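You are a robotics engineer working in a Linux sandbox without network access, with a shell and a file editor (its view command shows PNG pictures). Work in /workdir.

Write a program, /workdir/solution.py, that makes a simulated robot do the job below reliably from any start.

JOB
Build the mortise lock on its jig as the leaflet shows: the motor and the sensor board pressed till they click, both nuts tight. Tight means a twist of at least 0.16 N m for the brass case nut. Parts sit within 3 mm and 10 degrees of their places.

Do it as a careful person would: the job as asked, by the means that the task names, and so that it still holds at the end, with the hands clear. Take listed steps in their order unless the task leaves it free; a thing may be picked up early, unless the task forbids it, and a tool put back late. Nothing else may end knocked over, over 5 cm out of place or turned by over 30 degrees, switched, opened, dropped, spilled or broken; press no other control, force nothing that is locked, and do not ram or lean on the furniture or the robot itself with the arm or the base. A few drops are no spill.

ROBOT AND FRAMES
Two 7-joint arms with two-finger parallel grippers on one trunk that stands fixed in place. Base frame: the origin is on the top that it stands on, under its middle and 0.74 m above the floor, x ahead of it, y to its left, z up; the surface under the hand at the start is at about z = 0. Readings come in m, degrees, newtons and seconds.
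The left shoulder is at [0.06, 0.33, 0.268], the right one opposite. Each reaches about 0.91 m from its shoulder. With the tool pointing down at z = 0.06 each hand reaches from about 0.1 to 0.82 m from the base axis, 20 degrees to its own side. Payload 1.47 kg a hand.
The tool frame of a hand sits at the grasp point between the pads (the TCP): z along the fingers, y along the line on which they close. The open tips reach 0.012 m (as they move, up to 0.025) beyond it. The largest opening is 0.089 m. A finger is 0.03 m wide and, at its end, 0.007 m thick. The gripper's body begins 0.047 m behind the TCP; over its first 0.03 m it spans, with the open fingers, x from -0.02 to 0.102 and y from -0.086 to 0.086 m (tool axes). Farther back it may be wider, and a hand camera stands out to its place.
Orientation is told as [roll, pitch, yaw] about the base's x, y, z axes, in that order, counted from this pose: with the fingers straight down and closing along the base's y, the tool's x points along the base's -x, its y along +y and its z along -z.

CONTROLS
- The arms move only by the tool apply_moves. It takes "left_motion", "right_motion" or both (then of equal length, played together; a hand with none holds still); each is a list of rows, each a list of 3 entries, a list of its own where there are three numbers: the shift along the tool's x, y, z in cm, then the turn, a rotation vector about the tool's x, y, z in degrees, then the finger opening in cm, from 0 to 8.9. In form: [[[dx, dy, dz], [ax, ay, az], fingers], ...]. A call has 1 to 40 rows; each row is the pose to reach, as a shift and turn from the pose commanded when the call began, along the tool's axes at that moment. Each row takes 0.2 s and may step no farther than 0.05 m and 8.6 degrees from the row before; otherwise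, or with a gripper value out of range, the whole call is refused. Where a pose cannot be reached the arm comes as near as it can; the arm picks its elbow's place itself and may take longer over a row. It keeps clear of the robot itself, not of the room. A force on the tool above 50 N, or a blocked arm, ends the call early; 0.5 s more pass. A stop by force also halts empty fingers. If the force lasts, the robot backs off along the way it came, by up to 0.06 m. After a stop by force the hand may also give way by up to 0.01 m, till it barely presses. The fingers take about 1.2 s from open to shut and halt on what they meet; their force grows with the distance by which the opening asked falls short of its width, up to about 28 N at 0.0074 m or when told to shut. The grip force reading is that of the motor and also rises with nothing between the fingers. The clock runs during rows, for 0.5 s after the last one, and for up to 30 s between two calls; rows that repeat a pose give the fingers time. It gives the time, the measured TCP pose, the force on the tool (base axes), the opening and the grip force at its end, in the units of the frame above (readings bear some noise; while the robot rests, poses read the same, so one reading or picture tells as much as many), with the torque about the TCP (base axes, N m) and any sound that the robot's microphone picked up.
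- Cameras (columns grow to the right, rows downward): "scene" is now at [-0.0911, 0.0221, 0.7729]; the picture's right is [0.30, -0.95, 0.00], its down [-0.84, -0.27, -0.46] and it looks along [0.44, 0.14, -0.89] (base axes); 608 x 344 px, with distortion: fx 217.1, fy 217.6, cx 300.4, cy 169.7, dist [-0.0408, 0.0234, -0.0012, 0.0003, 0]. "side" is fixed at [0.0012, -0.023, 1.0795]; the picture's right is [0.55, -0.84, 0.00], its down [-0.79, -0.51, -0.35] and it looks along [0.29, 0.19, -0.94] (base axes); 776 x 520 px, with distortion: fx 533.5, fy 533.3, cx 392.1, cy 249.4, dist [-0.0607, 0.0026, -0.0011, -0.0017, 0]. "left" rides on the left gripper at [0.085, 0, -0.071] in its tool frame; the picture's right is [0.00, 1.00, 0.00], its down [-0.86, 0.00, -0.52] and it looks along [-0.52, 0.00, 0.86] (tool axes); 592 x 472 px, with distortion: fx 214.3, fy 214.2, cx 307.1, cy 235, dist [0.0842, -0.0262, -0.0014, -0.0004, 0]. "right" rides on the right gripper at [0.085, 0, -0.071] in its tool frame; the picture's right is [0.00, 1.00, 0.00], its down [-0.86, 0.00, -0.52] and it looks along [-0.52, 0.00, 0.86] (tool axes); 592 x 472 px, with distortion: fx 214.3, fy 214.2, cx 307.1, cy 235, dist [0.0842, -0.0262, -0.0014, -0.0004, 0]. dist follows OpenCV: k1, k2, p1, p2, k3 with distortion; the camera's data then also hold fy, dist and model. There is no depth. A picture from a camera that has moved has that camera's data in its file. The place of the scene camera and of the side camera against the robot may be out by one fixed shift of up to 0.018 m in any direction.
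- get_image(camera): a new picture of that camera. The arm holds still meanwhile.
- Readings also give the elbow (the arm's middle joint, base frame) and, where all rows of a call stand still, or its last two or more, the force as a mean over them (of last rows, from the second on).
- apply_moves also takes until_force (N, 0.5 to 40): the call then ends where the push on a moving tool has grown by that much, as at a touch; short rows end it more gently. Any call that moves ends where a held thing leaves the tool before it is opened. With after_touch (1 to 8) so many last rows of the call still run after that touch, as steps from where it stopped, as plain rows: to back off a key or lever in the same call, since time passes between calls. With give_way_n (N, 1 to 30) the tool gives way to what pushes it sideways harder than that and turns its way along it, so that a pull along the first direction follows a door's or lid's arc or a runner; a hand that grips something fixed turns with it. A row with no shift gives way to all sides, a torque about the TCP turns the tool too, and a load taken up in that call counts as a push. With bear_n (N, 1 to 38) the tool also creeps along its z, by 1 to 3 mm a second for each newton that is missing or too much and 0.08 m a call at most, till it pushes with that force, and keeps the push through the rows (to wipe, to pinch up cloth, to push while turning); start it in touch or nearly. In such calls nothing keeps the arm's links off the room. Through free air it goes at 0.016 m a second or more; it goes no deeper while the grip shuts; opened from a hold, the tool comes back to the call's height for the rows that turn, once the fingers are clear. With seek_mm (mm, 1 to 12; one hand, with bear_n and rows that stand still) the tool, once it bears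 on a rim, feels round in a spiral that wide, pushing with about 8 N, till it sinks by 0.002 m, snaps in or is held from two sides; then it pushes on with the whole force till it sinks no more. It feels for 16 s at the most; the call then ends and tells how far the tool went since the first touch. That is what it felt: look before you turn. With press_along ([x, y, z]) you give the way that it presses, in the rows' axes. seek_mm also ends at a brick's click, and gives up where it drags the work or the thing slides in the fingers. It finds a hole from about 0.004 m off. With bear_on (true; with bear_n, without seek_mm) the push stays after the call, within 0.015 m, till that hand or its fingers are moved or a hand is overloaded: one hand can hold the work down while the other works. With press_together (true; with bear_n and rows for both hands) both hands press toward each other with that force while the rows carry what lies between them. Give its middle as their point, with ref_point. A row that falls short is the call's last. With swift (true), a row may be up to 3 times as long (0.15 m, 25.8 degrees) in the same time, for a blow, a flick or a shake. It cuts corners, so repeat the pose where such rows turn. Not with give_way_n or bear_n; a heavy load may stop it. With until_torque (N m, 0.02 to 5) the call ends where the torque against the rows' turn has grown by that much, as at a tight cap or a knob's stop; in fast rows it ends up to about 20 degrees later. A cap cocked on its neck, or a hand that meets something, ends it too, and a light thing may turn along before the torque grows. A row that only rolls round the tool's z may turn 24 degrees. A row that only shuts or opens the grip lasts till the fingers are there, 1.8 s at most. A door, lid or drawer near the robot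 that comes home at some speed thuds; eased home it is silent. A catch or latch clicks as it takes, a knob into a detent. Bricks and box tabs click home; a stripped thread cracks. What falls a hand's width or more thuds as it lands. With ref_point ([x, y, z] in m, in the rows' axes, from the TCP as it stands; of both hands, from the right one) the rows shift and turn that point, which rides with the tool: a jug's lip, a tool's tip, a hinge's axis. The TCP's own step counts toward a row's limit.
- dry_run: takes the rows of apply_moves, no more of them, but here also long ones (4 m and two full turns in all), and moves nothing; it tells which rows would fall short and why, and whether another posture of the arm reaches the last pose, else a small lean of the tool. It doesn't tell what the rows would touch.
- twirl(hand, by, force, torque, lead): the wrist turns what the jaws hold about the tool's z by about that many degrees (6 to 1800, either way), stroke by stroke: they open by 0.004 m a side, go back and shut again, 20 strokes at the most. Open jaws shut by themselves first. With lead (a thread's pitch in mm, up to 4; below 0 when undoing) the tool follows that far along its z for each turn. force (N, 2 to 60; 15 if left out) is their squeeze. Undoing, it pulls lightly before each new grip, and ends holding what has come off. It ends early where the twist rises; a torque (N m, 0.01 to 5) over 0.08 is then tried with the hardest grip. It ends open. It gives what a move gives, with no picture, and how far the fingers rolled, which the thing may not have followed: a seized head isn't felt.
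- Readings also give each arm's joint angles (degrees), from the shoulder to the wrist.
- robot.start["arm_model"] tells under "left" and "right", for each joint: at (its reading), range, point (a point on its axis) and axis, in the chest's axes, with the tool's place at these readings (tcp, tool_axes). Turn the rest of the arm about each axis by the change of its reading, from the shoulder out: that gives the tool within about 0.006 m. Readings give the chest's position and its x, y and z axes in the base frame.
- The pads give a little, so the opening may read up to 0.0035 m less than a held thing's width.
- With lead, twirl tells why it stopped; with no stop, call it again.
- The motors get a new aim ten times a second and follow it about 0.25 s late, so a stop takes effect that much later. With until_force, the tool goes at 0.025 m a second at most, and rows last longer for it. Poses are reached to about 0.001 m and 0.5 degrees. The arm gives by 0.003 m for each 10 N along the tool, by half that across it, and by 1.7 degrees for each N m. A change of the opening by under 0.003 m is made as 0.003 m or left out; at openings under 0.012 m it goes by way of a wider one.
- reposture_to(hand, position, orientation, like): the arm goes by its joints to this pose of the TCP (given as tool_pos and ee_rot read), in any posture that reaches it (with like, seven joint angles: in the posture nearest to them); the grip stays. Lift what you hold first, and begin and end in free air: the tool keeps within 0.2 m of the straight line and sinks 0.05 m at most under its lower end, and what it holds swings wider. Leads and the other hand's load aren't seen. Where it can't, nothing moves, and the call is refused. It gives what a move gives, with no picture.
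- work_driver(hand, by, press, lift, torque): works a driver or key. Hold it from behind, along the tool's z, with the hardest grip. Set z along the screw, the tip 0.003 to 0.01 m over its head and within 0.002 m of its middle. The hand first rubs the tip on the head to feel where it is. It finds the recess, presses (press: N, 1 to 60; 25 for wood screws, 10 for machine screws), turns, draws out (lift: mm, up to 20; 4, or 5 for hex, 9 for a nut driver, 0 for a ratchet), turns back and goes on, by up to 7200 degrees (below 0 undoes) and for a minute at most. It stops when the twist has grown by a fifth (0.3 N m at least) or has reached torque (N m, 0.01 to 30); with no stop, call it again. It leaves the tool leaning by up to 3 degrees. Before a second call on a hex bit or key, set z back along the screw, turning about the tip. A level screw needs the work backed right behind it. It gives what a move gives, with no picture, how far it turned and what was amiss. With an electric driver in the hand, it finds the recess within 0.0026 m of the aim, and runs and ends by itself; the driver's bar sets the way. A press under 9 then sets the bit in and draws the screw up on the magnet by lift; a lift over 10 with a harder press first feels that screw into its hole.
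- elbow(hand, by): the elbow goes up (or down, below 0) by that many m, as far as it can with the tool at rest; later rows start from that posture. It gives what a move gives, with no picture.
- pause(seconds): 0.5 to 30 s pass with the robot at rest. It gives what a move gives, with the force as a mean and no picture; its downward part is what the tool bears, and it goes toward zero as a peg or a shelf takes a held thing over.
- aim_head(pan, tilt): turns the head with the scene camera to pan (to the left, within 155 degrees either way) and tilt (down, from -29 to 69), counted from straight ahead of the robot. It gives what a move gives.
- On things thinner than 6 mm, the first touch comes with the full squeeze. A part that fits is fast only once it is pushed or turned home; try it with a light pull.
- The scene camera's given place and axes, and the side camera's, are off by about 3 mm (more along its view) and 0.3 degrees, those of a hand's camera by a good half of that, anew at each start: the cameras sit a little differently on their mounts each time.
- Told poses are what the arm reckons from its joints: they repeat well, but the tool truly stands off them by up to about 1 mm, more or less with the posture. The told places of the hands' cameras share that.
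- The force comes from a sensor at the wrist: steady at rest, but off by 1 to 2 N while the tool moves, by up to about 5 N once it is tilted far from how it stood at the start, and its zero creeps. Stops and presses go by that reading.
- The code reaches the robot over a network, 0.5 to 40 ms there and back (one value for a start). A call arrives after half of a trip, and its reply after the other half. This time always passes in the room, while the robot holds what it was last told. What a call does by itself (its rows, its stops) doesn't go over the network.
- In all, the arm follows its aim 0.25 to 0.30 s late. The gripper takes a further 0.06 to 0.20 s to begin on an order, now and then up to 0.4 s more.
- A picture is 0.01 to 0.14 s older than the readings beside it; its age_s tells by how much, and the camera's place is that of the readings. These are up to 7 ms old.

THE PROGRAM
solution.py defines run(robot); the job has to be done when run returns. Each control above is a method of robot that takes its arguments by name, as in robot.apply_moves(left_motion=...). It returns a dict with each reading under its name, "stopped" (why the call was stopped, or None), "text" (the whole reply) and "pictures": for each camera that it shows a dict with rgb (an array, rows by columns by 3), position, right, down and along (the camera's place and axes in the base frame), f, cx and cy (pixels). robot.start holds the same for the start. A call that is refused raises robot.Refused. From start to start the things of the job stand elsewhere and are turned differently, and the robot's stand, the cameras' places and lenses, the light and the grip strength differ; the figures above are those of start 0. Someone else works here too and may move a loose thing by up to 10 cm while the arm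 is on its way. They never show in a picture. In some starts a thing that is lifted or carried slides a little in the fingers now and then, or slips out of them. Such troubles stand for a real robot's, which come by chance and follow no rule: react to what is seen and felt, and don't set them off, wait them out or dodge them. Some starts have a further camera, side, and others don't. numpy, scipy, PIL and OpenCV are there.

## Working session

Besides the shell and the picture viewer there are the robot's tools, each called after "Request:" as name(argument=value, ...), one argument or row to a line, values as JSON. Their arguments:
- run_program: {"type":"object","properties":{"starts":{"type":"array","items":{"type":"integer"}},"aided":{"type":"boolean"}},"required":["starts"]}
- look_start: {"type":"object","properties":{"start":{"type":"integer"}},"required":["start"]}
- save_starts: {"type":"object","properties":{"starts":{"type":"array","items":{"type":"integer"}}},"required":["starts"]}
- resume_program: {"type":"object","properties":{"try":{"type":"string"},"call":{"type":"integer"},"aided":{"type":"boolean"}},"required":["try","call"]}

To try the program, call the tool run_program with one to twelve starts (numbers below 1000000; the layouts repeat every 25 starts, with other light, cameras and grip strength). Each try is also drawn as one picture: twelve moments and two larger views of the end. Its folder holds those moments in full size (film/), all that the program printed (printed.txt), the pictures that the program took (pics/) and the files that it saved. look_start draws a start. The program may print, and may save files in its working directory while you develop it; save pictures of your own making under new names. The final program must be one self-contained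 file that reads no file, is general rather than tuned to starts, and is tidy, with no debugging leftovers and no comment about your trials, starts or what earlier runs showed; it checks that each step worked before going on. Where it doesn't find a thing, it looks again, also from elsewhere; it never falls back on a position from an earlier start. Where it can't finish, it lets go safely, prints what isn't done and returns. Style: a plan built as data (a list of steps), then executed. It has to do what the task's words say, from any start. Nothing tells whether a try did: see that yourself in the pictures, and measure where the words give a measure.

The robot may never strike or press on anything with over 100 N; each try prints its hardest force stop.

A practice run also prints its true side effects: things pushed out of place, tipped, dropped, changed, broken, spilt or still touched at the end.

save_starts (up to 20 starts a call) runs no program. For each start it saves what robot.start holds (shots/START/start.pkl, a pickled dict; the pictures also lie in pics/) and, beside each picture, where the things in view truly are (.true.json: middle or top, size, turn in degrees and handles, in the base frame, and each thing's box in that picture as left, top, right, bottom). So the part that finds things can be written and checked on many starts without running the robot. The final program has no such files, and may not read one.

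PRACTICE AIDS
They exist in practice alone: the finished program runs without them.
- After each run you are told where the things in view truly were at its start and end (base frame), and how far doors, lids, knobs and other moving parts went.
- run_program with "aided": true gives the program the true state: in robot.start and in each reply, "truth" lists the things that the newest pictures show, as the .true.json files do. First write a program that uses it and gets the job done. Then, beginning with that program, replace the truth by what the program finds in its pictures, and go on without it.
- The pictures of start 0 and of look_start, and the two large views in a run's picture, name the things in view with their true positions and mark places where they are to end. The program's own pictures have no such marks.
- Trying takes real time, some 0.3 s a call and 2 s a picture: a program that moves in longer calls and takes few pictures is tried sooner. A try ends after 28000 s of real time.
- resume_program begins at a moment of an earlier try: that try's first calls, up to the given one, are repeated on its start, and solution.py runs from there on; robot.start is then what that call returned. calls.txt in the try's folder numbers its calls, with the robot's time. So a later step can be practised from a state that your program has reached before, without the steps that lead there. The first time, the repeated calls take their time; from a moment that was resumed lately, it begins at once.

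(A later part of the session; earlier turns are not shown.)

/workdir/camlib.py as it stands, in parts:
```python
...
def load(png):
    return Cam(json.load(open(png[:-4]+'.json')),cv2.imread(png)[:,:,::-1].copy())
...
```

```bash
cd /workdir && cat src/g_bench.py; cat exp/drops.py; cat tr.sh sm.sh
```

```text
# ---------------------------------------------------------------- what is where, and how to get there

class Bench:
    """Both arms and all that is known about the table."""

    def __init__(self, robot):
        self.robot = robot
        self.arms = [Arm(robot, side) for side in ('right', 'left')]
        self.fixed = [Thing('column', pose=pose(*arm.base), tall=True) for arm in self.arms]
        self.fixed.append(Thing('pole', pose=pose(), tall=True))
        self.things = inventory()
        self.jig, self.tray = self.things[:2]
        self.fitted = {}                # the parts in the lock, with their poses in the jig's frame
        self.table = None               # points within reach, each with the radius of bare mat around it
        self.working = None             # the arm that is over the table

    def known(self, *apart):
        return [t for t in self.fixed + self.things if t.pose is not None and t not in apart]

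    def room(self, tools, opening, apart=None, arm=None):
        """The least gap between the things and a hand, with the arm's load, over some tool poses."""
        hand = hand_skin(opening)
        if arm and arm.held:
            hand, apart = np.r_[hand, level(apply(arm.hold, skin_of(arm.held.shape)), 0)], arm.held
        points = np.concatenate([apply(T, hand[:, :3]) for T in tools])
        margins = np.tile(hand[:, 3], len(tools))
        low = points[:, 2] < 130
        gaps = [(points[:, 2] - margins).min() + 2]
        for thing in self.known(apart):
            near = slice(None) if thing.tall else low
            gaps.append((thing.clearance(points[near]) - margins[near]).min(initial=99) - 3 * thing.tall)
        return min(gaps)

    def lifted(self, arm, tool, rise=0.0, gap=6.0, openings=()):
        """The tool drawn back by at least the rise, until it is in free air, also at other openings."""
        for more in np.arange(0, 300, 8):
            if all(self.room([raised(tool, rise + more)], o, arm=arm) > gap for o in (arm.span, *openings)):
                break
        return raised(tool, rise + more)

    def draw_back(self, arm, rise, opening):
        """Takes an empty hand into free air and sets its fingers there."""
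        tool = self.lifted(arm, arm.aim, rise, openings=((arm.span + opening) / 2, opening))
        if tool[2, 3] > arm.aim[2, 3] + 1:
            arm.go(tool, step=15)
        arm.set_gap(opening)

    def paths(self, arm, start, goal):
        """Free ways from one free pose to another: the lowest first, then those by way of open air."""
        enough = min(8.0, self.room([start, goal], arm.span, arm=arm) - 1)
        bearing = (arm.polar(start[:3, 3])[1] + arm.polar(goal[:3, 3])[1]) / 2
        for detour, height in itertools.product((False, True), (0, 90, 110, 140, 180, 230, 300)):
            via = [hand_pose(*arm.at(330, bearing), max(height, 180), bearing + 180)] * detour
            first, last = ([aloft(T, height)] * int(height > T[2, 3] + 1) for T in (start, goal))
            stops = first + via + last + [goal]
            poses = [T for a, b in zip([start] + stops, stops) for T in arm.route(a, b, 16, 10)]
            if self.room(poses, arm.span, arm=arm) > enough:
                yield stops

    def travel(self, arm, goal):
        self.take_turn(arm)
        before = arm.wrist(arm.aim)
        stops = next((stops for stops in self.paths(arm, arm.aim, goal) if arm.reaches(stops)), None)
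        if stops is None:
            raise NoWay(f'there is no free way for the {arm.side} hand')
        arm.go(*stops)
        if abs(arm.wrist(goal) - before) > 40:
            arm.lift_elbow()

    def take_turn(self, arm):
        """Parks the other arm, so that only one is over the table."""
        if self.working not in (None, arm):
            self.travel(self.working, PARKED[self.working.side])
        self.working = arm

    def look(self, arm, tool=None):
        """A picture from a pose, or from where the hand is."""
        if tool is not None:
            self.travel(arm, tool)
        view = arm.picture()
        for thing in self.known():
            if thing.tall:
                cover_up(view, view.free, thing.shape.solids, thing.pose, 2)
        return view

    def glance(self, arm, tools):
        """Pictures from, or from over, those of some poses that the arm can get to."""
        views = []
        for tool in tools:
            with contextlib.suppress(NoWay):
                views.append(self.look(arm, self.lifted(arm, tool)))
        return views

    def look_round(self, arm, point):
        """Close pictures of a point from three sides."""
        self.take_turn(arm)
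        self.draw_back(arm, 0, WIDEST)
        distance, bearing = arm.polar(point)
        yaws = (270, 180, 90) if arm.wrist(arm.aim) > 180 else (90, 180, 270)
        spot = arm.at(np.clip(distance, 230, 680), bearing)
        return self.glance(arm, [hand_pose(*spot, 102, bearing + yaw) for yaw in yaws])

    def sweep(self):
        """Pictures of the whole table."""
        return [view for arm in sorted(self.arms, key=lambda arm: arm is not self.working)
                for view in self.glance(arm, [hand_pose(*arm.at(distance, bearing), LOOKOUT, bearing + yaw)
                                              for distance, bearing, yaw in STATIONS[arm.side]])]

    def find(self, thing, search):
        hints = [] if thing.pose is None else [thing.pose]
        if thing.name == 'bar' and self.tray.pose is not None:
            hints += [self.tray.pose @ pose(yaw=turn) @ pose(*SOCKET) for turn in (0, 180)]
        return search.find(thing, self.known(thing), hints)

    def find_all(self, things, search):
        """Finds upright things; where several fit at one place, the best fit takes it and the rest search again."""
        fits = {thing: self.find(thing, search) for thing in things}
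        while fits:
            thing = max(fits, key=lambda thing: fits[thing].worth)
            fit = fits.pop(thing)
            trace('found', thing, fit)
            if fit.worth:
                thing.pose = fit.pose
                for other, rival in fits.items():
                    if rival.worth and thing.clearance(apply(rival.pose, [other.shape.middle]))[0] < 8:
                        fits[other] = self.find(other, search)

    def survey(self):
        """Looks over the whole table, calibrates both cameras on the jig and finds everything."""
        if self.working is None:
            for arm in self.arms[::-1]:
                arm.go(pose(z=20) @ arm.aim)
            self.arms[1].go(PARKED['left'])
        views = self.sweep()
        search = Search(views)
        for thing in self.things:
            if thing.large:
                self.find_all([thing], search)
        if self.jig.pose is None:
            raise Setback('the jig is not to be seen')
        for arm in sorted(self.arms, key=lambda arm: arm is not self.working):
            self.calibrate(arm)
        for view in views:
            view.pose = view.told @ view.arm.mount
        search = Search(views)
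        for thing in self.things[1:]:
            if thing.large:
                self.find_all([thing], search)
        self.find_all([thing for thing in self.things if not thing.large], search)
        self.fixed += [Thing(thing.stand, pose=pose(z=-thing.foot) @ thing.pose) for thing in self.known() if thing.stand]
        spots = Chart(views, 0).spots()
        reach = cdist(spots[:, :2], list(COLUMNS.values())).min(1)
        free = np.min([t.clearance(level(spots[:, :2], 1.0)) for t in self.known() if t.tall], 0) > 20
        self.table = spots[free & (reach > 150) & (reach < 760) & (spots[:, 0] > 110)]

    def calibrate(self, arm):
        """Finds how the camera sits on the hand from pictures of the jig."""
        views = self.look_round(arm, self.jig.pose[:3, 3])
        if len(views) < 2:
            raise Setback(f'the {arm.side} hand does not get over the jig')
        cameras, fit = [inv(v.told) @ self.jig.pose for v in views], Fit()
        for reach in (10, 6, 3):
            fit = fit_edges(self.jig.shape, views, lambda x: [twist(x[6:]) @ C @ twist(x[:6]) for C in cameras],
                            [3, 3, 0.01, 0.05, 0.05, 1, 2, 2, 2, 0.25, 0.25, 0.25], reach, start=fit.x)
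        trace('calibrated', arm, fit, self.jig.pose @ twist(fit.x[:6]))
        if fit.match < 0.35:
            raise Setback('the jig does not look as it should')
        arm.mount, arm.calibrated = inv(twist(fit.x[6:])), True
        self.jig.pose = self.jig.pose @ pose(*fit.x[:2], 0, fit.x[5])

    def see(self, part, views):
        """Measures a loose part in close pictures; tells whether it lies about as it was thought to."""
        before, stands, guesses, prior = part.pose, part.stands, [part.pose], [2, 2, 2, 5, 5, 5]
        if stands:
            guesses, prior = [], [2, 2, 0, 0, 0, 4 if part.period else 0]
            found = self.find(part, Search(views))
            if found.worth:
                turn = yaw_of(inv(before) @ found.pose)
                turn -= wrap(turn, part.period) if part.period else 0
                guesses = [found.pose @ pose(yaw=flip - turn) for flip in (0, 180)[:1 + ('tumbler' in part.name)]]
        fit = max((fit_pose(part.shape, views, T, prior, 5) for T in guesses), key=lambda f: f.match, default=Fit())
        trace('see', part, views, fit)
        if fit.match < 0.3 or tint(views, part.shape, fit.pose) < 0.3:
            part.lose()
            return False
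        part.pose = pose(*fit.pose[:2, 3], part.foot, yaw_of(fit.pose)) if stands else fit.pose
        return part.alike(before, part.pose, 4, 13)

    def examine(self, part, place, hints):
        """The best fit of a part in close pictures of a place; a trace far from their middle is followed."""
        for _ in range(2):
            arm = min(self.arms, key=lambda arm: arm.polar(place)[0] + 150 * (arm is not self.working))
            views = self.look_round(arm, place)
            spots = np.r_[[place[:2]], self.table[norm(self.table[:, :2] - place[:2], axis=1) < 140, :2]]
            fit = Traces(views, part, self.known(part)).locate(spots, hints) if views else Fit()
            trace('examined', part, place, fit)
            if fit.worth < 0.15 or norm((apply(fit.pose, part.shape.middle) - place)[:2]) < 70:
                break
            place = apply(fit.pose, part.shape.middle)
        return fit

    def haunts(self, part):
        """The places where a lost part may be: its last one, then the likeliest of the whole table."""
        if part.last is not None:
            yield part.last
        yield from Traces(self.sweep(), part, self.known(part)).places(self.table[:, :2], 5)

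    def hunt(self, part, hints):
        """Searches for a lost part, which may lie any way up."""
        best = Fit()
        for place in self.haunts(part):
            best = max(best, self.examine(part, place, hints), key=lambda fit: fit.worth)
            if best.worth > (0.22 if place is part.last else 0.33):
                break
        if best.worth < 0.2:
            raise Setback(f'the {part.name} is not to be seen')
        part.lay(best.pose)

    def see_jig(self, views):
        """Measures the jig in close pictures, with what is fitted or held as cover."""
        masks = [view.free.copy() for view in views]
        for view, mask in zip(views, masks):
            if view.arm.held:
                cover_up(view, mask, view.arm.held.shape.solids, view.tool @ view.arm.hold, 3)
        shape = self.jig.shape.behind(np.eye(4), [(part.shape, T) for part, T in self.fitted.items()])
        fit = fit_pose(shape, views, self.jig.pose, [2, 2, 0.1, 0.15, 0.15, 0.5], 6, masks)
        trace('jig', shape, views, fit)
        if fit.match < 0.3:
            raise Setback('the jig does not look as it should')
        self.jig.pose = pose(*fit.pose[:2, 3], FLOOR, yaw_of(fit.pose))
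        for part, T in self.fitted.items():
            part.pose = self.jig.pose @ T
# development only: lets go of carried parts at random, to exercise the recovery
_rng = None; _play = Arm.play; _RATE = 1.0
def _dropping(self, poses, **guard):
    global _rng
    if _rng is None: _rng = np.random.default_rng(int(abs(self.robot.start['left_tool_pos'][0]) * 1e5) + int(_time.time()) % 1000)
    n = len(poses); z = poses[-1][2, 3] - self.aim[2, 3]
    p = 0 if not self.held else (0.05 if z < -8 and n > 12 else 0) if guard else 0.2 if n > 6 else 0.07
    if self.held and _S.get('dropped', {}).get(_S['step'], 0) < 2 and _rng.random() < p * _RATE:
        _S.setdefault('dropped', {})[_S['step']] = _S.get('dropped', {}).get(_S['step'], 0) + 1
        k = int(_rng.integers(max(n // 4, 1) if guard else min(n, 38))); batch = (poses + poses[-1:])[:k + 2]
        rows = self.rows(batch)
        for r in rows[f'{self.side}_motion'][k:]: r[2] = (self.width + 8) / 10
        self.read(self.robot.apply_moves(**rows)); self.aim = batch[-1]
        self.read(self.robot.apply_moves(**self.rows([self.aim])))
        _p('DROP', self.held.name, f'row {k}/{n}', guard or '', _h(self.tool), f'w {self.opening:.1f}')
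        raise Setback(f'the {self.held.name} slipped in the fingers')
    return _play(self, poses, **guard)
Arm.play = _dropping
#!/bin/bash
# usage: tr.sh RUN [from-pattern] [lines] [all]
f=$(ls -d /workdir/runs/$1*|head -1)/trace.txt
awk -v p="${2:-=====}" '$0~p{f=1} f' $f | if [ -z "$4" ]; then grep -v " cand \|found\|play" ; else grep -v " cand \|found"; fi | awk '!(/ dry / && prev) {print} {prev=/ dry /}' | sed 's/  */ /g; s/np.float64//g; s/array//g' | cut -c1-${W:-190} | head -${3:-60}
#!/bin/bash
# summary of drops and recoveries
f=$(ls -d /workdir/runs/$1*|head -1)/trace.txt
awk -v p="${2:-=====}" '$0~p{f=1} f' $f | grep "DROP\|SETBACK\|examined\|laid\|Traceback\|Error\|^\[.*end \|NOTHING\|check" | grep -v "slipped in the fingers\| dry \|worth 0.0" | sed 's/  */ /g; s/np.float64//g; s/array//g; s/ err .[^]]*. TRUE/ TRUE/; s/[][(),]//g; s/\([0-9]\.[0-9][0-9]\?\) /\1 /g; s/ s [-0-9.]* c [0-9.]* sh [0-9.]* su [0-9.]*//' | cut -c1-${W:-210} | head -${3:-60}
```

```bash
cd /workdir && ls runs/022_start9 runs/022_start9/pics | head -80; ls shots | head -30; cat exp/devtrace.py | head -150
```

```text
runs/022_start9:
calls.txt
film
film.png
fit_02_spring.jpg
fit_03_spring.jpg
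fit_04_spring.jpg
fit_05_spring.jpg
fit_06_spring.jpg
fit_07_spring.jpg
fit_08_spring.jpg
fit_09_spring.jpg
fit_10_spring.jpg
fit_11_spring.jpg
fit_12_spring.jpg
fit_13_spring.jpg
fit_14_spring.jpg
fit_15_spring.jpg
fit_16_spring.jpg
pics
printed.txt
solution.py
state_0090.pkl
state_0106.pkl
state_0118.pkl
state_0130.pkl
state_0142.pkl
state_0154.pkl
state_0166.pkl
state_0178.pkl
state_0190.pkl
state_0202.pkl
state_0214.pkl
state_0226.pkl
state_0238.pkl
state_0250.pkl
state_0262.pkl
trace.txt
views.pkl

runs/022_start9/pics:
000_left.json
000_left.png
000_right.json
000_right.png
000_scene.json
000_scene.png
000_side.json
000_side.png
008_right.json
008_right.png
013_right.json
013_right.png
016_right.json
016_right.png
019_right.json
019_right.png
024_right.json
024_right.png
027_right.json
027_right.png
030_right.json
030_right.png
036_left.json
036_left.png
039_left.json
039_left.png
044_left.json
044_left.png
048_left.json
048_left.png
053_left.json
053_left.png
058_left.json
058_left.png
061_left.json
061_left.png
064_left.json
064_left.png
068_left.json
0
1
10
11
2
3
4
5
6
7
8
9


# ---- development only
import time as _time, pickle as _pickle, os as _os
np.set_printoptions(precision=2, suppress=True, linewidth=220)
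_log = open('trace.txt', 'w'); _S = dict(calls=0, pics=0, crops=[], step='survey', truth={}, n=0, t=0)
_NAME={'brass latch bolt':'latch bolt','red bolt spring':'spring','bronze follower':'follower','steel dead bolt':'dead bolt','brass tumbler plate':'brass tumbler','blue tumbler plate':'blue tumbler','copper tumbler plate':'copper tumbler','large white gear':'white gear','small black gear':'black gear','yellow spacer sleeve':'sleeve','mortise case cover':'cover','square handle bar':'bar','brass case nut':'nut','worm drive motor':'motor','bolt sensor board':'sensor board'}
class _Robot:
    def __init__(s, r): s._r = r; s.start = r.start; s.Refused = r.Refused
    def __getattr__(s, k):
        f = getattr(s._r, k)
        def call(**kw):
            d = f(**kw); _S['calls'] += 1
            if 't' in d: _S['t'] = d['t']
            if d.get('truth'): _S['truth'] = d['truth']
            extra = {a: b for a, b in d.items() if a not in s.start and a not in ('truth',) and 'mean force' not in a and 'stopped in row' not in a and 'joints allow' not in a and 'out of reach' not in a}
            if extra and k not in ('get_image', 'dry_run'): _p('   extra', k, str(extra)[:300])
            return d
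        return call
def _p(*a): print(f"[{_S['calls']} {_S['t']:.0f}s]", *a, file=_log, flush=True)
def _u(T): u = untwist(T); return np.r_[u[:3], tilt_of(T), yaw_of(T)]
def _h(T): p, y, l = split(T); return np.r_[p, y, norm(l)]
def _crop(view, shape, T, text, size=260, pad=14):
    C = inv(view.pose) @ T; s = Sites(view, shape, C, 2.0, spacing=3.0); uv = view.project(apply(C, shape.points))
    x0, y0 = np.clip(uv.min(0) - pad, 0, [view.width - 8, view.height - 8]).astype(int); x1, y1 = np.clip(uv.max(0) + pad, [x0 + 8, y0 + 8], [view.width, view.height]).astype(int)
    k = size / max(x1 - x0, y1 - y0); im = cv2.resize(view.rgb[y0:y1, x0:x1, ::-1].astype(np.uint8), None, fx=k, fy=k, interpolation=cv2.INTER_CUBIC)
    for p in s.uv:
        q = (p - [x0, y0] + 0.5) * k - 0.5; cv2.circle(im, (int(q[0] * 16), int(q[1] * 16)), 10, (255, 0, 255), -1, cv2.LINE_AA, 4)
    out = np.zeros((size + 2, size + 2, 3), np.uint8); out[:im.shape[0], :im.shape[1]] = im
    cv2.putText(out, f'{view.index} {text}', (3, 12), 0, 0.4, (0, 255, 255), 1, cv2.LINE_AA); _S['crops'].append(out)
def _flush():
    c = _S['crops']
    if c:
        c += [c[0] * 0] * (-len(c) % 7); cv2.imwrite(f"fit_{_S['n']:02d}_{_S['step'].replace(' ', '_')}.jpg", np.vstack([np.hstack(c[i:i + 7]) for i in range(0, len(c), 7)]), [1, 92])
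    _S['crops'] = []; _S['n'] += 1
def _true(name, T):
    best = None
    for t in _S['truth']:
        if _NAME.get(t['name']) == name:
            sh = SHAPES[name]; c = apply(T, (sh.low + sh.high) / 2); e = np.r_[c - 1000 * np.array(t['centre']), wrap(yaw_of(T) - t['yaw']), t['tilt']]
            if best is None or norm(e[:2]) < norm(best[:2]): best = e
    return '' if best is None else f'err {best}'
_views = []
def trace(kind, *a):
    if kind == 'picture':
        v = a[0]; _S['pics'] += 1; v.index = _S['pics']; _S['last'] = _S.get('last', [])[-2:] + [v]
        _views.append(dict(index=v.index, side=v.arm.side, tool=v.tool, told=v.told, mount=v.arm.mount, span=v.arm.span, opening=v.arm.opening, held=v.arm.held and v.arm.held.name, hold=v.arm.hold, focal=v.focal, centre=v.centre, dist=v.dist, truth=_S['truth'], step=_S['step']))
        _pickle.dump(_views, open('views.pkl', 'wb'))
    elif kind == 'play':
        arm, n, guard, stopped, miss = a
        if stopped or norm(miss[:3]) > 1.5 or _os.environ.get('ALL') or True: _p('  play', arm.side, n, guard or '', (stopped or '')[:110].replace(": the force on the tool changed by as much as was asked; the commanded pose now lies on the row's line", ' TOUCH')[:90], _h(arm.tool), 'miss', miss[[0, 1, 2, 5]], 'F', arm.force, f'w {arm.opening:.1f}')
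    elif kind == 'dry':
        if 'short' in a[1]: _p('  dry', a[1][:200].replace('\n', ' '))
    elif kind == 'candidate': _p('   cand', a[0], np.array(a[1:4]), a[4][[0, 1, 5]])
    elif kind in ('found', 'refound', 'hunted'): _p(kind, a[0].name, a[1].worth and (round(float(a[1].worth), 3), round(float(a[1].match), 2), _u(a[1].pose)))
    elif kind == 'calibrated': _p(kind, a[0].side, a[1].x[6:], round(a[1].match, 2), untwist(a[2]))
    elif kind == 'see':
        part, views, fit = a
        if fit.pose is None: return _p('see', part.name, 'NOTHING')
        _p('see', part.name, f'm {fit.match:.2f} c {tint(views, part.shape, fit.pose):.2f}', _u(fit.pose), 'd', fit.x, _true(part.name, fit.pose))
        for v in views: _crop(v, part.shape, fit.pose, 'see')
    elif kind == 'held':
        arm, v, fit, start = a
        if start is None: _p('held', f'm {fit.match:.2f} n {fit.length:.0f}', fit.x, _true(arm.held.name, v.tool @ fit.pose)); _crop(v, arm.held.shape, v.tool @ fit.pose, 'held', pad=30)
    elif kind == 'slid': _p('slid?', f'{a[1].match:.2f} -> {a[2].match:.2f} px {a[3]:.1f}', a[2].x)
    elif kind == 'vacant':
        _p('vacant', len(a[1]), f'taken {a[2]:.2f}'); im = a[0].rgb[:, :, ::-1].astype(np.uint8).copy()
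        for p in a[1][::5]: cv2.circle(im, (int(p[0]), int(p[1])), 0, (255, 0, 255))
        _S['crops'].append(im[110:372, 170:432])
    elif kind == 'guess': _S.setdefault('guesses', []).append(a)
    elif kind == 'examined':
        part, place, fit = a; g = sorted(_S.pop('guesses', []), key=lambda o: -o[1].worth)
        _p('examined', part.name, place, f'worth {fit.worth:.2f}', *(() if fit.pose is None else (f'm {fit.match:.2f} s {g[0][2]:.2f} c {g[0][3]:.2f} sh {g[0][4]:.2f} su {g[0][5]:.2f}', _u(part.righted(fit.pose)), _true(part.name, part.righted(fit.pose)), 'TRUE', [(1000 * np.array(t['centre']), t['tilt']) for t in _S['truth'] if _NAME.get(t['name']) == part.name], 'next', [round(float(o[1].worth), 2) for o in g if not part.alike(o[1].pose, fit.pose, 4, 15)][:2])))
        for v in _S['last'][-3:] if fit.pose is not None else (): _crop(v, part.shape, fit.pose, 'hunt', pad=30)
    elif kind == 'laid': _p('laid', f'early {a[1]:.1f}', _u(a[0].held.righted(a[0].tool @ a[0].hold)), 'hand', _h(a[0].tool))
    elif kind == 'jig':
        shape, views, fit = a; _p('jig', f'm {fit.match:.2f}', untwist(fit.pose)); _crop(views[-1], shape, fit.pose, 'jig')
    elif kind == 'way':
        way, here, there = a; _p('way', way.arm.side, f'cost {way.cost:.2f} open {way.opening:.1f}', _h(here), _h(there))
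    elif kind == 'gripped': _p('gripped', f'{a[0].opening:.1f} of {a[1]}', a[0].force, a[0].reply[a[0].side + '_grip_force'])
    elif kind == 'lowered': _p('lowered', a[2], a[3] - np.r_[a[1].seat, 0, 0, 0], a[0].force)
    elif kind == 'check':
        step, part, views, fit, u = a; _p('check', part.name, f'm {fit.match:.2f}', u - np.r_[step.seat, 0, 0, 0], _true(part.name, fit.pose))
        for v in views: _crop(v, part.shape, fit.pose, 'check', pad=30)
    elif kind == 'step':
        job, step, attempt = a; _flush(); _S['step'] = step.part; _p('=====', PLAN.index(step), step.part, attempt, f'cpu {_time.process_time():.0f}')
        r = job.robot; job.robot = None
        for arm in job.arms: arm.robot = None
        state = dict(calls=_S['calls'], pics=_S['pics'], index=PLAN.index(step), job={k: v for k, v in job.__dict__.items() if k not in ('things', 'fixed', 'jig', 'tray', 'fitted', 'arms', 'working')}, fixed=[t.__dict__ for t in job.fixed], things=[t.__dict__ for t in job.things], fitted={job.things.index(t): T for t, T in job.fitted.items()}, arms=[{k: v for k, v in arm.__dict__.items() if k != 'held'} for arm in job.arms], held=[arm.held and job.things.index(arm.held) for arm in job.arms], working=job.working and job.arms.index(job.working))
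        _pickle.dump(state, open(f"state_{_S['calls']:04d}.pkl", 'wb')); job.robot = r
        for arm in job.arms: arm.robot = r
    else: _p(kind, *[str(x).replace('\n', ' | ') for x in a])
_run = run
if HOOK: exec(open(HOOK).read())
def run(robot):
    robot = _Robot(robot)
    try:
        if RESUME:
            st = _pickle.load(open(RESUME, 'rb')); job = Job(robot); _S['calls'] = st['calls']
            job.__dict__.update({k: v for k, v in st['job'].items() if k != 'robot'})
            job.fixed = [Thing(d['name'], pose=d['pose'], tall=d['tall']) for d in st['fixed']]
            order = []
            for d in st['things']:
                t = next(t for t in job.things if t.name == d['name'] and t not in order); order.append(t); t.__dict__.update({k: d[k] for k in ('pose', 'foot', 'last')})
            for arm, d in zip(job.arms, st['arms']): arm.__dict__.update({k: v for k, v in d.items() if k != 'robot'})
            job.fitted = {order[i]: T for i, T in st['fitted'].items()}; job.working = None if st['working'] is None else job.arms[st['working']]
            if 'hook' in globals(): hook(job)
            for step in PLAN[st['index']:STOP]: job.build(step)
            job.withdraw()
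        else:
            del PLAN[STOP:]; _run(robot)
    except Exception:
        import traceback; _p(traceback.format_exc()); print(traceback.format_exc()[-600:])
    _flush(); import resource; _p('end', f'cpu {_time.process_time():.0f} mem {resource.getrusage(0).ru_maxrss >> 10}')
```

Request:
look_start(
  start=9,
)

```text
t: 0.0
left_tool_pos: [0.3646, 0.4691, 0.3408]
left_ee_rot: [0.0, 0.0, 0.0]
left_ft_force: [0.0, 0.0, 0.0]
left_moment: [0.0, 0.0, 0.0]
left_opening: 0.0888
left_grip_force: 0.0
left_joint angles: [-40.0, -28.6, 11.6, 124.6, 5.6, 83.5, 149.6]
left_elbow: [-0.0061, 0.261, 0.5501]
right_tool_pos: [0.3902, 0.0342, 0.2746]
right_ee_rot: [0.0, 0.0, -0.1]
right_ft_force: [0.0, 0.0, 0.0]
right_moment: [0.0, 0.0, 0.0]
right_opening: 0.0888
right_grip_force: 0.0
right_joint angles: [43.3, 2.8, 4.7, 106.0, -0.2, 71.3, -132.0]
right_elbow: [0.1051, -0.2809, 0.5579]
chest position: [0.0, 0.0001, 0.2679]
chest axes: [[1.0, -0.0004, 0.0], [0.0004, 1.0, 0.0], [0.0, 0.0, 1.0]]
head pan, tilt: [20.7, 59.4]
pictures: runs/024_start9/pics/000_scene.png, runs/024_start9/pics/000_right.png, runs/024_start9/pics/000_left.png, runs/024_start9/pics/000_side.png
```

View /workdir/runs/024_start9/pics/000_side.png

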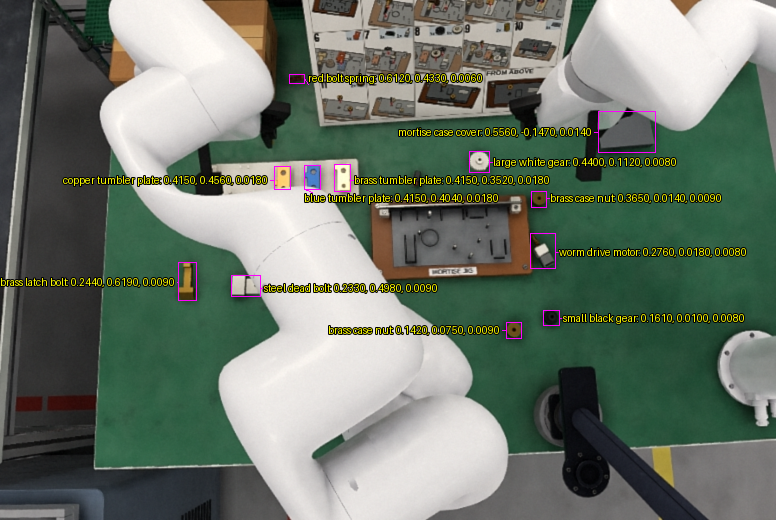

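```bash
cd /workdir && python - <<'E'
import json,glob
for s in range(12):
    d={}
    for f in glob.glob(f'shots/{s}/pics/*.true.json'):
        j=json.load(open(f))
        for t in (j if isinstance(j,list) else j.get('things',[])):
            d[t['name']+str([round(c,2) for c in t.get('centre',t.get('top',[0]))])]=t
    if s==9:
        for k,t in d.items(): print(t['name'],{a:b for a,b in t.items() if a not in('name','box')})
E
./tr.sh 022_start9 "found" 5; grep found runs/022_start9/trace.txt | tail -24 | sed 's/  */ /g; s/array//' 
```

```text
brass latch bolt {'centre': [0.244, 0.619, 0.009], 'size': [0.024, 0.062, 0.017], 'yaw': 88.0, 'tilt': 0, 'foot_top_z': [0.0, 0.017]}
red bolt spring {'centre': [0.612, 0.433, 0.006], 'size': [0.011, 0.026, 0.011], 'yaw': 12.0, 'tilt': 0, 'foot_top_z': [0.0, 0.011]}
bronze follower {'centre': [0.267, 0.379, 0.01], 'size': [0.052, 0.025, 0.019], 'yaw': 102.0, 'tilt': 0, 'foot_top_z': [0.0, 0.019]}
steel dead bolt {'centre': [0.233, 0.498, 0.009], 'size': [0.034, 0.088, 0.018], 'yaw': -3.0, 'tilt': 0, 'foot_top_z': [0.0, 0.018]}
brass tumbler plate {'centre': [0.415, 0.352, 0.018], 'size': [0.026, 0.048, 0.004], 'yaw': -90.0, 'tilt': 0, 'foot_top_z': [0.016, 0.02]}
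blue tumbler plate {'centre': [0.415, 0.404, 0.018], 'size': [0.026, 0.048, 0.004], 'yaw': -90.0, 'tilt': 0, 'foot_top_z': [0.016, 0.02]}
copper tumbler plate {'centre': [0.415, 0.456, 0.018], 'size': [0.026, 0.048, 0.004], 'yaw': -90.0, 'tilt': 0, 'foot_top_z': [0.016, 0.02]}
large white gear {'centre': [0.44, 0.112, 0.008], 'size': [0.034, 0.034, 0.016], 'yaw': 2.0, 'tilt': 0, 'foot_top_z': [0.0, 0.016]}
small black gear {'centre': [0.161, 0.01, 0.008], 'size': [0.024, 0.024, 0.016], 'yaw': -149.0, 'tilt': 0, 'foot_top_z': [0.0, 0.016]}
yellow spacer sleeve {'centre': [0.492, 0.48, 0.01], 'size': [0.013, 0.013, 0.02], 'yaw': -17.0, 'tilt': 0, 'foot_top_z': [0.0, 0.02]}
yellow spacer sleeve {'centre': [0.342, 0.451, 0.01], 'size': [0.013, 0.013, 0.02], 'yaw': -105.0, 'tilt': 0, 'foot_top_z': [0.0, 0.02]}
mortise case cover {'centre': [0.556, -0.147, 0.014], 'size': [0.2, 0.097, 0.028], 'yaw': 3.0, 'tilt': 0, 'foot_top_z': [0.0, 0.029]}
square handle bar {'centre': [0.433, 0.58, 0.04], 'size': [0.008, 0.008, 0.064], 'yaw': -90.0, 'tilt': 0, 'foot_top_z': [0.008, 0.072]}
brass case nut {'centre': [0.365, 0.014, 0.009], 'size': [0.024, 0.024, 0.018], 'yaw': 163.0, 'tilt': 0, 'foot_top_z': [0.0, 0.018]}
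brass case nut {'centre': [0.142, 0.075, 0.009], 'size': [0.024, 0.024, 0.018], 'yaw': 98.0, 'tilt': 0, 'foot_top_z': [0.0, 0.018]}
worm drive motor {'centre': [0.276, 0.018, 0.008], 'size': [0.02, 0.063, 0.016], 'yaw': -65.0, 'tilt': 0, 'foot_top_z': [0.0, 0.016]}
[75 76s] calibrated left [-1.87 -0.84 -0.49 0.01 0.05 0.06] 0.77 [304.5 169.34 15. -0.08 0.08 -90.11]
[90 97s] calibrated right [ 0.6 -1.38 1.07 -0.1 -0. 0.09] 0.73 [305.15 169.18 15. -0.07 0.13 -89.97]
[90 97s] ===== 0 spring 0 cpu 14
[90 97s] note SETBACK there is no way to take the spring
[90 97s] ===== 0 spring 1 cpu 21
[63 59s] found large carton (0.113, 0.38, ([645.53, 600.51, -0. , 0. , -91.94]))
[63 59s] found small carton (0.229, 0.56, ([ 651.31, -300.43, 0. , 0. , -86.11]))
[63 59s] found leaflet (0.314, 0.72, ([625.07, 183.54, 0. , 0. , -88.3 ]))
[90 97s] found tray (0.186, 0.59, ([415.64, 459.59, -0. , 0. , 89.9 ]))
[90 97s] found cover (0.29, 0.63, ([ 556.62, -147.12, 0. , 0. , 3.18]))
[90 97s] found large carton (0.171, 0.47, ([643.62, 599.05, 0. , 0. , -91.94]))
[90 97s] found small carton (0.191, 0.52, ([ 651.49, -300.42, 0. , 0. , -86.09]))
[90 97s] found leaflet (0.272, 0.67, ([624.29, 182.9 , 0. , 0. , -88.25]))
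[90 97s] found nut (0.568, 0.84, ([366.19, 13.6 , 0. , 0. , -0. ]))
[90 97s] found nut (0.566, 0.86, ([142.31, 74.58, 0. , 0. , -0. ]))
[90 97s] found follower (0.507, 0.81, ([265.28, 390.64, 0. , 0. , 101.25]))
[90 97s] found copper tumbler (0.492, 0.73, ([415.8 , 452.93, 16. , 0. , -90.21]))
[90 97s] found blue tumbler (0.485, 0.76, ([415.63, 401. , 16. , 0. , -89.99]))
[90 97s] found white gear (0.432, 0.68, ([440.51, 111. , -0. , 0. , -0. ]))
[90 97s] found dead bolt (0.428, 0.71, ([233.46, 496.99, -0. , 0. , -3. ]))
[90 97s] found sleeve (0.408, 0.84, ([492. , 479.22, 0. , 0. , -0. ]))
[90 97s] found sleeve (0.384, 0.81, ([342.69, 450.72, 0. , 0. , 0. ]))
[90 97s] found black gear (0.313, 0.69, ([161.56, 8.97, 0. , 0. , 0. ]))
[90 97s] found latch bolt (0.275, 0.77, ([244.81, 617.96, -0. , 0. , 87.79]))
[90 97s] found brass tumbler (0.238, 0.67, ([415.48, 349.2 , 16. , 0. , -89.75]))
[90 97s] found sensor board (0.237, 0.61, ([412.15, 222.29, 0. , 0. , -14.21]))
[90 97s] found motor (0.229, 0.63, ([276.65, 16.59, 0. , 0. , -66.66]))
[90 97s] found bar (0.135, 0.62, ([434.13, 578.51, 8. , 0. , 94.8 ]))
[90 97s] found spring (0.074, 0.56, ([612.99, 431.72, -0. , 0. , 13.02]))
```

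```bash
cd /workdir && for r in runs/01[0-9]_* runs/02[0-2]_*; do [ -f $r/trace.txt ] || continue; n=$(grep -c "slipped\|has slid" $r/trace.txt); [ $n -gt 0 ] && { echo "== $r"; grep -B1 "SETBACK.*\(slipped\|has slid\)" $r/trace.txt | grep -v "^--" | sed 's/  */ /g; s/array//g' | cut -c1-170 | head -8; }; done 2>/dev/null | head -90
```

```text
== runs/021_start1
[117 128s] slid? 0.62 -> 0.93 [-0.55 0.1 -0.19 -0. 3.38 -0.03]
[117 128s] note SETBACK the spring has slid in the fingers
[443 447s] play left 8 stopped in row 8 (left hand): the held thing left the tool; the commanded pose is now the [ 272.1 121.7 84.1 -179.9 0.28] miss [0.95 0.92 0.9 0.52]
[443 447s] note SETBACK the sensor board slipped in the fingers
[691 688s] play left 3 stopped in row 3 (left hand): the held thing left the tool; the commanded pose is now the [317.6 6.9 57.7 89.95 6.94] miss [-0.13 0.55 -0.63 0.28] 
[691 688s] note SETBACK the sensor board slipped in the fingers
== runs/021_start3
[140 153s] slid? 0.68 -> 0.89 [-2.77 0.2 -2.06 -0. 15.89 -0.05]
[140 153s] note SETBACK the spring has slid in the fingers
[171 179s] slid? 0.64 -> 0.84 [-1.35 0.06 -0.48 -0. 9.58 -0.02]
[171 179s] note SETBACK the spring has slid in the fingers
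[515 526s] slid? 0.50 -> 0.69 [-4.62 0.21 5.3 0.06 -3.64 0.08]
[515 526s] note SETBACK the motor has slid in the fingers
[554 556s] slid? 0.50 -> 0.70 [-4.13 -0.53 4.54 -0.06 -2.8 -0.92]
[554 556s] note SETBACK the motor has slid in the fingers
== runs/022_start1
[179 203s] play left 3 stopped in row 3 (left hand): the held thing left the tool; the commanded pose is now the [501.6 561.1 62. -17.2 0.2] miss [ 0.05 -0.6 -0.33 0.01] 
[179 203s] note SETBACK the dead bolt slipped in the fingers
[242 282s] slid? 0.58 -> 0.72 px 3.4 [ 0.01 0.07 1.32 -0. 3.4 -0.45]
[242 282s] note SETBACK the dead bolt has slid in the fingers
[246 286s] play left 9 stopped in row 4 (left hand): the held thing left the tool; the commanded pose is now the [306.6 72.3 92. 167.69 1.58] miss [ 19.93 -157.34 -31.79 
[246 286s] note SETBACK the dead bolt slipped in the fingers
```

```bash
cd /workdir && W=200 ./tr.sh 023_start2 "===== 16 bar 0" 70 all | grep -v extra
```

```text
[2031 2747s] ===== 16 bar 0 cpu 442
[2032 2747s] way left cost 1.80 open 18.0 [ 433.11 579.03 80.77 -170.31 0. ] [302.8 206.13 87.77 89.96 0. ]
[2036 2754s] play left 22 [ 369.1 567.8 110.8 -170.3 0.14] miss [ 0.01 0.29 -0.03 -0.01] F [-2. 1.4 -0.4] w 17.6
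[2040 2756s] play left 3 [ 433.2 578.8 110.7 -170.4 0.14] miss [0.05 0.24 0.07 0.09] F [-2.1 1.5 -0.1] w 17.6
[2041 2756s] see bar m 0.65 c 0.73 [432.9 579.84 8. 0. 94.01] d [ 0. -0. -0. 0. -0. 0.05] err [ -0.1 -0.16 -0. -175.99 0. ]
[2042 2758s] play left 7 {'until_force': 4.0} [ 432.1 579.8 87.2 -175.8 0.1] miss [-0.8 -0.02 -0.43 -0.19] F [-2.3 1.1 -0.2] w 17.6
[2043 2760s] play left 5 {'until_force': 4.0} [ 433.2 579.7 81.2 -175.9 0.1] miss [ 0.29 0.16 -0.43 -0.09] F [-2.3 1.4 -0.2] w 17.6
[2044 2761s] gripped 8.0 of 8 [-2.3 1.6 -0.1] 27.9
[2045 2761s] held m 0.40 n 80 [ 0.04 -0.02 0. 0. -0. -0.44] err [ -0.05 -0.28 0. 179.54 0. ]
[2046 2762s] play left 2 {'until_force': 12} [ 432.6 579.8 88.6 -175.9 0.1] miss [-0.39 -0.03 0.3 -0.06] F [-2.3 1.4 -0.4] w 8.0
[2047 2763s] play left 3 [ 432.8 580.1 111.1 -175.8 0.1] miss [-0.17 -0.32 -0.2 -0.16] F [-2.4 1.1 -0.4] w 8.0
[2051 2766s] DROP bar row 5/13 [390.6 365.7 118.4 128.8 0.32] w 0.0
[2051 2766s] note SETBACK the bar slipped in the fingers
[2051 2766s] ===== 16 bar 1 cpu 443
[2053 2768s] play left 5 [390.8 365.7 148.9 128.8 0.32] miss [-0.37 0.24 0.37 0.12] F [-2.3 1.4 -0.3] w 4.1
[2056 2772s] play left 6 [390. 366. 101.3 96.1 0.2] miss [0.08 0.38 0.7 0.14] F [-2.1 1.1 -0.4] w 88.3
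[2059 2775s] play left 13 [ 390.6 366.1 101.3 -173.8 0.1] miss [0.23 0.05 0.7 0.04] F [-2.5 1.3 -0.2] w 88.3
[2063 2780s] play left 13 [390.1 366. 102. -83.5 0.1] miss [-0.09 -0.28 0. -0.26] F [-2.4 1.2 0.1] w 88.3
[2065 2780s] examined bar [390.37 366.12 77.2 ] worth 0.64 m 0.72 s 1.17 c 0.65 sh 1.69 su 0.98 [437. 312.9 3.75 89.69 -75.58] err [-0.01 -0.13 -0.08 -0.58 90. ] TRUE [(([468., 321., 4.]), 90)] next [
[2067 2788s] play left 4 [467.6 320.2 101.9 -91.3 0.1] miss [-0.68 -0.37 0.1 0.02] F [-2.4 1.4 -0.1] w 88.3
[2070 2791s] play left 13 [468. 320.6 102. 178.6 0.14] miss [0.02 0.27 0. 0.12] F [-2.2 1.5 -0.1] w 88.3
[2074 2796s] play left 13 [468.1 320.6 101.6 88.8 0.2] miss [ 0.27 -0.12 0.4 -0.08] F [-2.3 1.4 -0.1] w 88.3
[2076 2796s] examined bar [467.99 320.87 3.92] worth 0.54 m 0.64 s 1.26 c 0.84 sh 1.34 su 0.98 [437.32 312.61 3.64 89.62 104.47] err [ 0.3 -0.39 -0.15 179.47 90. ] TRUE [(([468., 321., 4.]), 90)] next
[2077 2796s] way left cost 5.93 open 18.0 [ 457.23 317.81 27.6 -165.44 60.38] [ 457.23 317.81 57.6 -165.44 60.38]
[2081 2817s] play left 17 [ 368. 243.5 63.9 -165.46 60.5 ] miss [-0.44 -0.25 0.11 0.07] F [-1.4 2.6 0.7] w 18.1
[2084 2818s] dry left hand would fall short: row 1, 2, 3 (row 1: joint 4 at its end (1 is at the shoulder); short by 0.022 m and 0.0 degrees; another posture of the arm reaches the last pose)
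[2090 2824s] play left 19 [ 405.9 305.2 57.5 -165.52 60.3 ] miss [-0.13 -0.54 -0.04 0.07] F [-1.5 2.5 0.9] w 18.1
[2091 2824s] see bar m 0.75 c 0.07 [437.11 311.99 6.2 93.24 105.2 ] d [-0.33 -0.33 0.54 -3.6 2.79 0.63] err [ -0.03 -0.72 0.39 -179.8 90. ]
[2091 2824s] ===== 16 bar 2 cpu 465
[2094 2829s] play left 13 [468.4 320.5 102.4 -91.4 0.14] miss [-0.1 0.1 -0.4 0.08] F [-2.3 1.6 -0.3] w 88.3
[2098 2834s] play left 13 [468.6 320.3 102. 178.6 0.22] miss [0.31 0.3 0. 0.08] F [-2.5 1.5 -0.4] w 88.3
[2102 2838s] play left 13 [468.4 320.1 101.9 88.5 0.2] miss [ 0.5 -0.11 0.1 0.18] F [-2.4 1.7 -0.3] w 88.3
[2104 2839s] examined bar [468.3 320.61 3.85] worth 0.53 m 0.64 s 1.16 c 0.91 sh 1.34 su 0.98 [437.38 312.69 3.63 89.66 104.44] err [ 0.37 -0.32 -0.18 179.44 90. ] TRUE [(([468., 321., 4.]), 90)] next
[2105 2839s] way left cost 6.00 open 18.0 [ 457.2 318.34 27.57 -164.83 60.35] [ 457.2 318.34 57.57 -164.83 60.35]
[2108 2861s] play left 17 [ 321. 285.8 108.1 -164.78 60.32] miss [ 0.72 -0.7 0.16 0.07] F [-1.5 2.6 0.9] w 17.6
[2111 2862s] dry left hand would fall short: row 2 (row 2: the arm would meet the robot's body; short by 0.033 m and 0.0 degrees; another posture of the arm reaches the last pose)
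[2124 2862s] note SETBACK there is no free way for the left hand
[2124 2862s] ===== 16 bar 3 cpu 481
[2125 2864s] play left 11 [ 305.5 281.3 117. -164.82 60.22] miss [ 0.24 0.17 58.48 0.09] F [-1.3 2.5 0.5] w 17.6
[2125 2864s] note SETBACK the left arm did not get through: None
[2125 2864s] ===== 16 bar 4 cpu 481
[2126 2865s] play left 9 [ 305.6 281.1 117. -164.82 60.32] miss [ 0.02 0.22 60.45 0. ] F [-1.3 2.3 0.4] w 17.6
[2126 2865s] note SETBACK the left arm did not get through: None
[2126 2865s] ===== 16 bar 5 cpu 481
[2127 2865s] play left 9 [ 305.6 281.2 117. -164.82 60.32] miss [ 0.01 -0.1 60.61 -0. ] F [-1.4 2.6 0.5] w 17.6
[2127 2865s] note SETBACK the left arm did not get through: None
[2127 2865s] ===== 16 bar 6 cpu 481
[2128 2866s] play left 9 [ 305.6 281.2 117. -164.82 60.32] miss [ 0. 0. 60.59 -0. ] F [-1.5 2.6 0.4] w 17.6
[2128 2866s] note SETBACK the left arm did not get through: None
[2128 2866s] ===== 16 bar 7 cpu 481
[2129 2867s] play left 9 [ 305.6 281.2 117. -164.82 60.32] miss [ 0. 0. 60.59 -0. ] F [-1.4 2.6 0.6] w 17.6
[2129 2867s] note SETBACK the left arm did not get through: None
[2129 2867s] ===== 16 bar 8 cpu 481
[2130 2868s] play left 9 [ 305.6 281.2 117. -164.82 60.32] miss [ 0. 0. 60.59 -0. ] F [-1.4 2.4 0.3] w 17.6
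[2130 2868s] note SETBACK the left arm did not get through: None
[2130 2868s] ===== 16 bar 9 cpu 481
[2131 2868s] play left 9 [ 305.6 281.2 117. -164.82 60.32] miss [ 0. 0. 60.59 -0. ] F [-1.5 2.5 0.5] w 17.6
[2131 2868s] note SETBACK the left arm did not get through: None
[2131 2868s] ===== 16 bar 10 cpu 481
[2132 2869s] play left 9 [ 305.6 281.2 117. -164.82 60.32] miss [ 0. 0. 60.59 -0. ] F [-1.6 2.7 0.5] w 17.6
[2132 2869s] note SETBACK the left arm did not get through: None
[2132 2869s] ===== 16 bar 11 cpu 481
[2133 2870s] play left 9 [ 305.6 281.2 117. -164.82 60.32] miss [ 0. 0. 60.59 -0. ] F [-1.5 2.5 0.4] w 17.6
[2133 2870s] note SETBACK the left arm did not get through: None
[2133 2870s] ===== 16 bar 12 cpu 481
[2134 2871s] play left 9 [ 305.6 281.2 117. -164.82 60.32] miss [ 0. 0. 60.59 -0. ] F [-1.5 2.5 0.5] w 17.6
[2134 2871s] note SETBACK the left arm did not get through: None
[2134 2871s] ===== 16 bar 13 cpu 481
[2135 2871s] play left 9 [ 305.6 281.2 117. -164.82 60.32] miss [ 0. 0. 60.59 -0. ] F [-1.5 2.5 0.5] w 17.6
[2135 2871s] note SETBACK the left arm did not get through: None
```

```bash
cd /workdir && grep -n "above\|too high\|overload\|force on the tool [^c]" runs/023_start7/trace.txt | cut -c1-220 | head; W=230 ./sm.sh 023_start7 | tail -32
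```

```text
224 239s DROP dead bolt row 2/3  434.7 661.9 60.3 -152.4 0.1 w 0.0
239 256s examined dead bolt 410.19 649.09 39.35 worth 0.83 m 0.76 413.89 649.26 0.98 0.8 -63.84 TRUE 413. 649. 9. 0 next 0.36 0.27
256 281s DROP dead bolt row 1/3  437.5 660.9 60.7 -153.9 0.1 w 0.0
271 297s examined dead bolt 413.07 648.82 38.45 worth 0.84 m 0.76 415.19 650.47 0.8 0.7 -63.78 TRUE 414. 650. 9. 0 next 0.37 0.26
306 342s check dead bolt m 0.84 -0.26 0.34 0.39 -0.33 0.29 -0.27 err -0.06 -0.03 0.04 -0.13 0. 
353 401s note SETBACK the follower does not go into its seat
360 413s laid early 2.7 283.27 431.58 2.75 0.3 -30.  hand 284. 431.3 38.9 151.4 1.3
399 448s check follower m 0.71 -0.27 -0.4 -0.35 -1.35 0.75 -0.85 err  0.52 0.72 -0.78 -0.9 0. 
416 464s DROP brass tumbler row 0/3  383. 352.2 70.7 -176.8 0.22 w 0.0
431 481s examined brass tumbler 396.15 355.41 47.29 worth 0.83 m 0.77 397.49 353.32 16.66 0.46 -86.96 TRUE 397. 356. 18. 0 next 0.7 0.7
466 520s check brass tumbler m 0.72  0. 0.31 0.91 1.1 -1.05 -1.37 err -0.41 0.12 0.77 -0.27 0. 
510 554s check blue tumbler m 0.75 -0.05 0.36 0.78 1.2 -0.42 -1.27 err  0.68 0.14 0.66 -0.18 0. 
554 590s check copper tumbler m 0.80  0.35 0.12 0.71 1.22 -0.99 0.02 err -0.34 -0.33 0.57 0.11 0. 
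579 618s laid early -0.1  159.95 -107.68 -0.1 0.2 29.99 hand  158.7 -108.3 35.3 -151.23 15.11
625 683s DROP sensor board row 1/2  335.7 124.5 63.6 -179.11 3.31 w 0.0
643 706s examined sensor board 345.04 124.63 39.68 worth 0.33 m 0.54 342.06 128.32 17.33 16.37 -90.96 TRUE  next 0.2 0.2
654 748s note SETBACK the fingers met something over the sensor board
668 764s examined sensor board 341.49 127.92 21.66 worth 0.34 m 0.53 340.09 127.73 18.44 22.74 -89.88 TRUE  next 0.23 0.21
679 804s note SETBACK the fingers met something over the sensor board
693 819s examined sensor board 342.22 127.73 23.25 worth 0.37 m 0.56 339.88 127.43 18.69 23.39 -89.24 TRUE  next 0.24 0.23
716 870s examined sensor board 342.63 127.01 25.11 worth 0.35 m 0.55 339.8 127.6 18.51 23.17 -89.49 TRUE  next 0.23 0.23
739 922s examined sensor board 342.49 127.02 24.94 worth 0.38 m 0.57 339.83 127.34 18.58 23.3 -89.03 TRUE  next 0.21 0.21
762 973s examined sensor board 342.57 127. 25.01 worth 0.35 m 0.55 339.96 127.48 18.43 23.04 -89.52 TRUE  next 0.22 0.22
785 1025s examined sensor board 342.65 126.95 24.87 worth 0.36 m 0.55 339.92 127.39 18.98 23.37 -89.45 TRUE  next 0.22 0.19
808 1076s examined sensor board 342.66 126.96 25.41 worth 0.36 m 0.56 339.92 127.41 18.68 24.07 -88.94 TRUE  next 0.23 0.2
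831 1128s examined sensor board 342.74 126.98 25.07 worth 0.36 m 0.55 339.75 127.38 18.54 23.2 -89.53 TRUE  next 0.22 0.22
854 1180s examined sensor board 342.46 126.91 24.97 worth 0.37 m 0.56 339.96 127.66 18.78 23.12 -89.61 TRUE  next 0.22 0.22
877 1232s examined sensor board 342.66 127.16 25.22 worth 0.34 m 0.54 342.54 127.66 18.08 14.45 -89.86 TRUE  next 0.23 0.21
890 1277s note SETBACK there is no way to take the sensor board
906 1330s examined sensor board 342.42 128.25 21.32 worth 0.36 m 0.56 339.93 127.59 18.84 22.61 -89.94 TRUE  next 0.22 0.21
929 1382s examined sensor board 342.58 127.12 25.3  worth 0.34 m 0.54 340.06 127.4 18.66 22.65 -89.37 TRUE  next 0.22 0.22
942 1426s end cpu 595 mem 404
```

```bash
cd /workdir && W=210 ./tr.sh 023_start7 "DROP sensor" 42 all | grep -v "extra\|miss.*w 88"; grep -n "stopped in" runs/023_start7/trace.txt | grep -v TOUCH | cut -c1-260 | head -5
```

```text
[625 683s] DROP sensor board row 1/2 [ 335.7 124.5 63.6 -179.11 3.31] w 0.0
[625 683s] note SETBACK the sensor board slipped in the fingers
[625 683s] ===== 7 sensor board 2 cpu 67
[627 686s] play right 5 [ 334. 124.6 93.5 -179.11 3.31] miss [-0.23 -0.07 0.09 0.08] F [ 0. -0.7 0.3] w 4.1
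[629 690s] play right 20 [ 331.1 -400.5 248.8 165.1 0.32] miss [ 1.19 0.2 1.2 -0.1 ] F [ 0. -1.1 0. ] w 4.1
[643 706s] examined sensor board [345.04 124.63 39.68] worth 0.33 m 0.54 s 0.38 c 0.66 sh 1.80 su 0.84 [342.06 128.32 17.33 16.37 -90.96] TRUE [] next [0.2, 0.2]
[644 706s] way left cost 7.06 open 34.9 [ 344.57 122.51 55.56 -178.82 30.25] [ 344.57 122.51 85.56 -178.82 30.25]
[648 742s] play left 18 [ 305.1 114.6 117.3 -178.78 30.21] miss [ 0.25 -0.32 -0.48 0. ] F [-0.5 -0.1 0.1] w 35.4
[652 746s] play left 3 [ 361.5 117.7 85.7 -178.88 30.21] miss [-0.03 0.18 -0.17 0.09] F [-0.7 -0.4 0.4] w 35.4
[653 746s] see sensor board m 0.34 c 0.35 [338.72 128.68 15.27 24.2 -88.81] d [-2.27 0.6 -2.39 -0.98 8.86 3.35] 
[654 748s] play left 13 {'until_force': 4.0} stopped in row 12 (left hand): the force on the tool changed by as much as was asked; the [ 359.2 121.9 68.2 -176.36 38.78] miss [ -0.42 0.22 -11.86 0.13] F [-0.7 -0
[654 748s] note SETBACK the fingers met something over the sensor board
[654 748s] ===== 7 sensor board 3 cpu 104
[655 750s] play left 6 [ 383.2 119.4 98.1 -176.3 38.8] miss [-0.14 -0.57 0.15 0.05] F [-0.9 -0.5 0.1] w 35.4
147:[113 135s]   play left 5 {'until_force': 4.0} stopped in row 5 (left hand): the force on the tool changed by as much as was asked; the c [ 312.    373.4    31.5  -179.39    4.  ] miss [-0.49 -0.57 -1.74 -0.19] F [-0.2 -0.1  0.3] w 25.5
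194:[172 191s]   play left 6 {'until_force': 4.0} stopped in row 6 (left hand): the force on the tool changed by as much as was asked; the c [175.7   41.1   30.5  119.31  14.9 ] miss [-1.24  0.17 -1.67  0.19] F [ 0.4 -1.  -0.2] w 11.9
216:[198 216s]   play left 30 {'until_force': 5} stopped in row 30 (left hand): the force on the tool changed by as much as was asked; the  [335.3  240.3   46.1  179.8    0.14] miss [-0.36 -0.07 -2.2  -0.16] F [-0.5  0.1  0.1] w 24.1
282:[296 336s]   play left 31 {'until_force': 5} stopped in row 31 (left hand): the force on the tool changed by as much as was asked; the  [ 336.   165.7   46.3 -180.     0.2] miss [-0.26  0.07 -2.31  0.14] F [-0.3 -0.6 -1.6] w 34.0
312:[330 369s]   play left 28 {'until_force': 5} stopped in row 26 (left hand): the force on the tool changed by as much as was asked; the  [303.9  205.6   56.2   91.2    1.12] miss [-0.31 -0.29 -7.04  0.19] F [-0.1 -0.2  0.8] w 24.8
```

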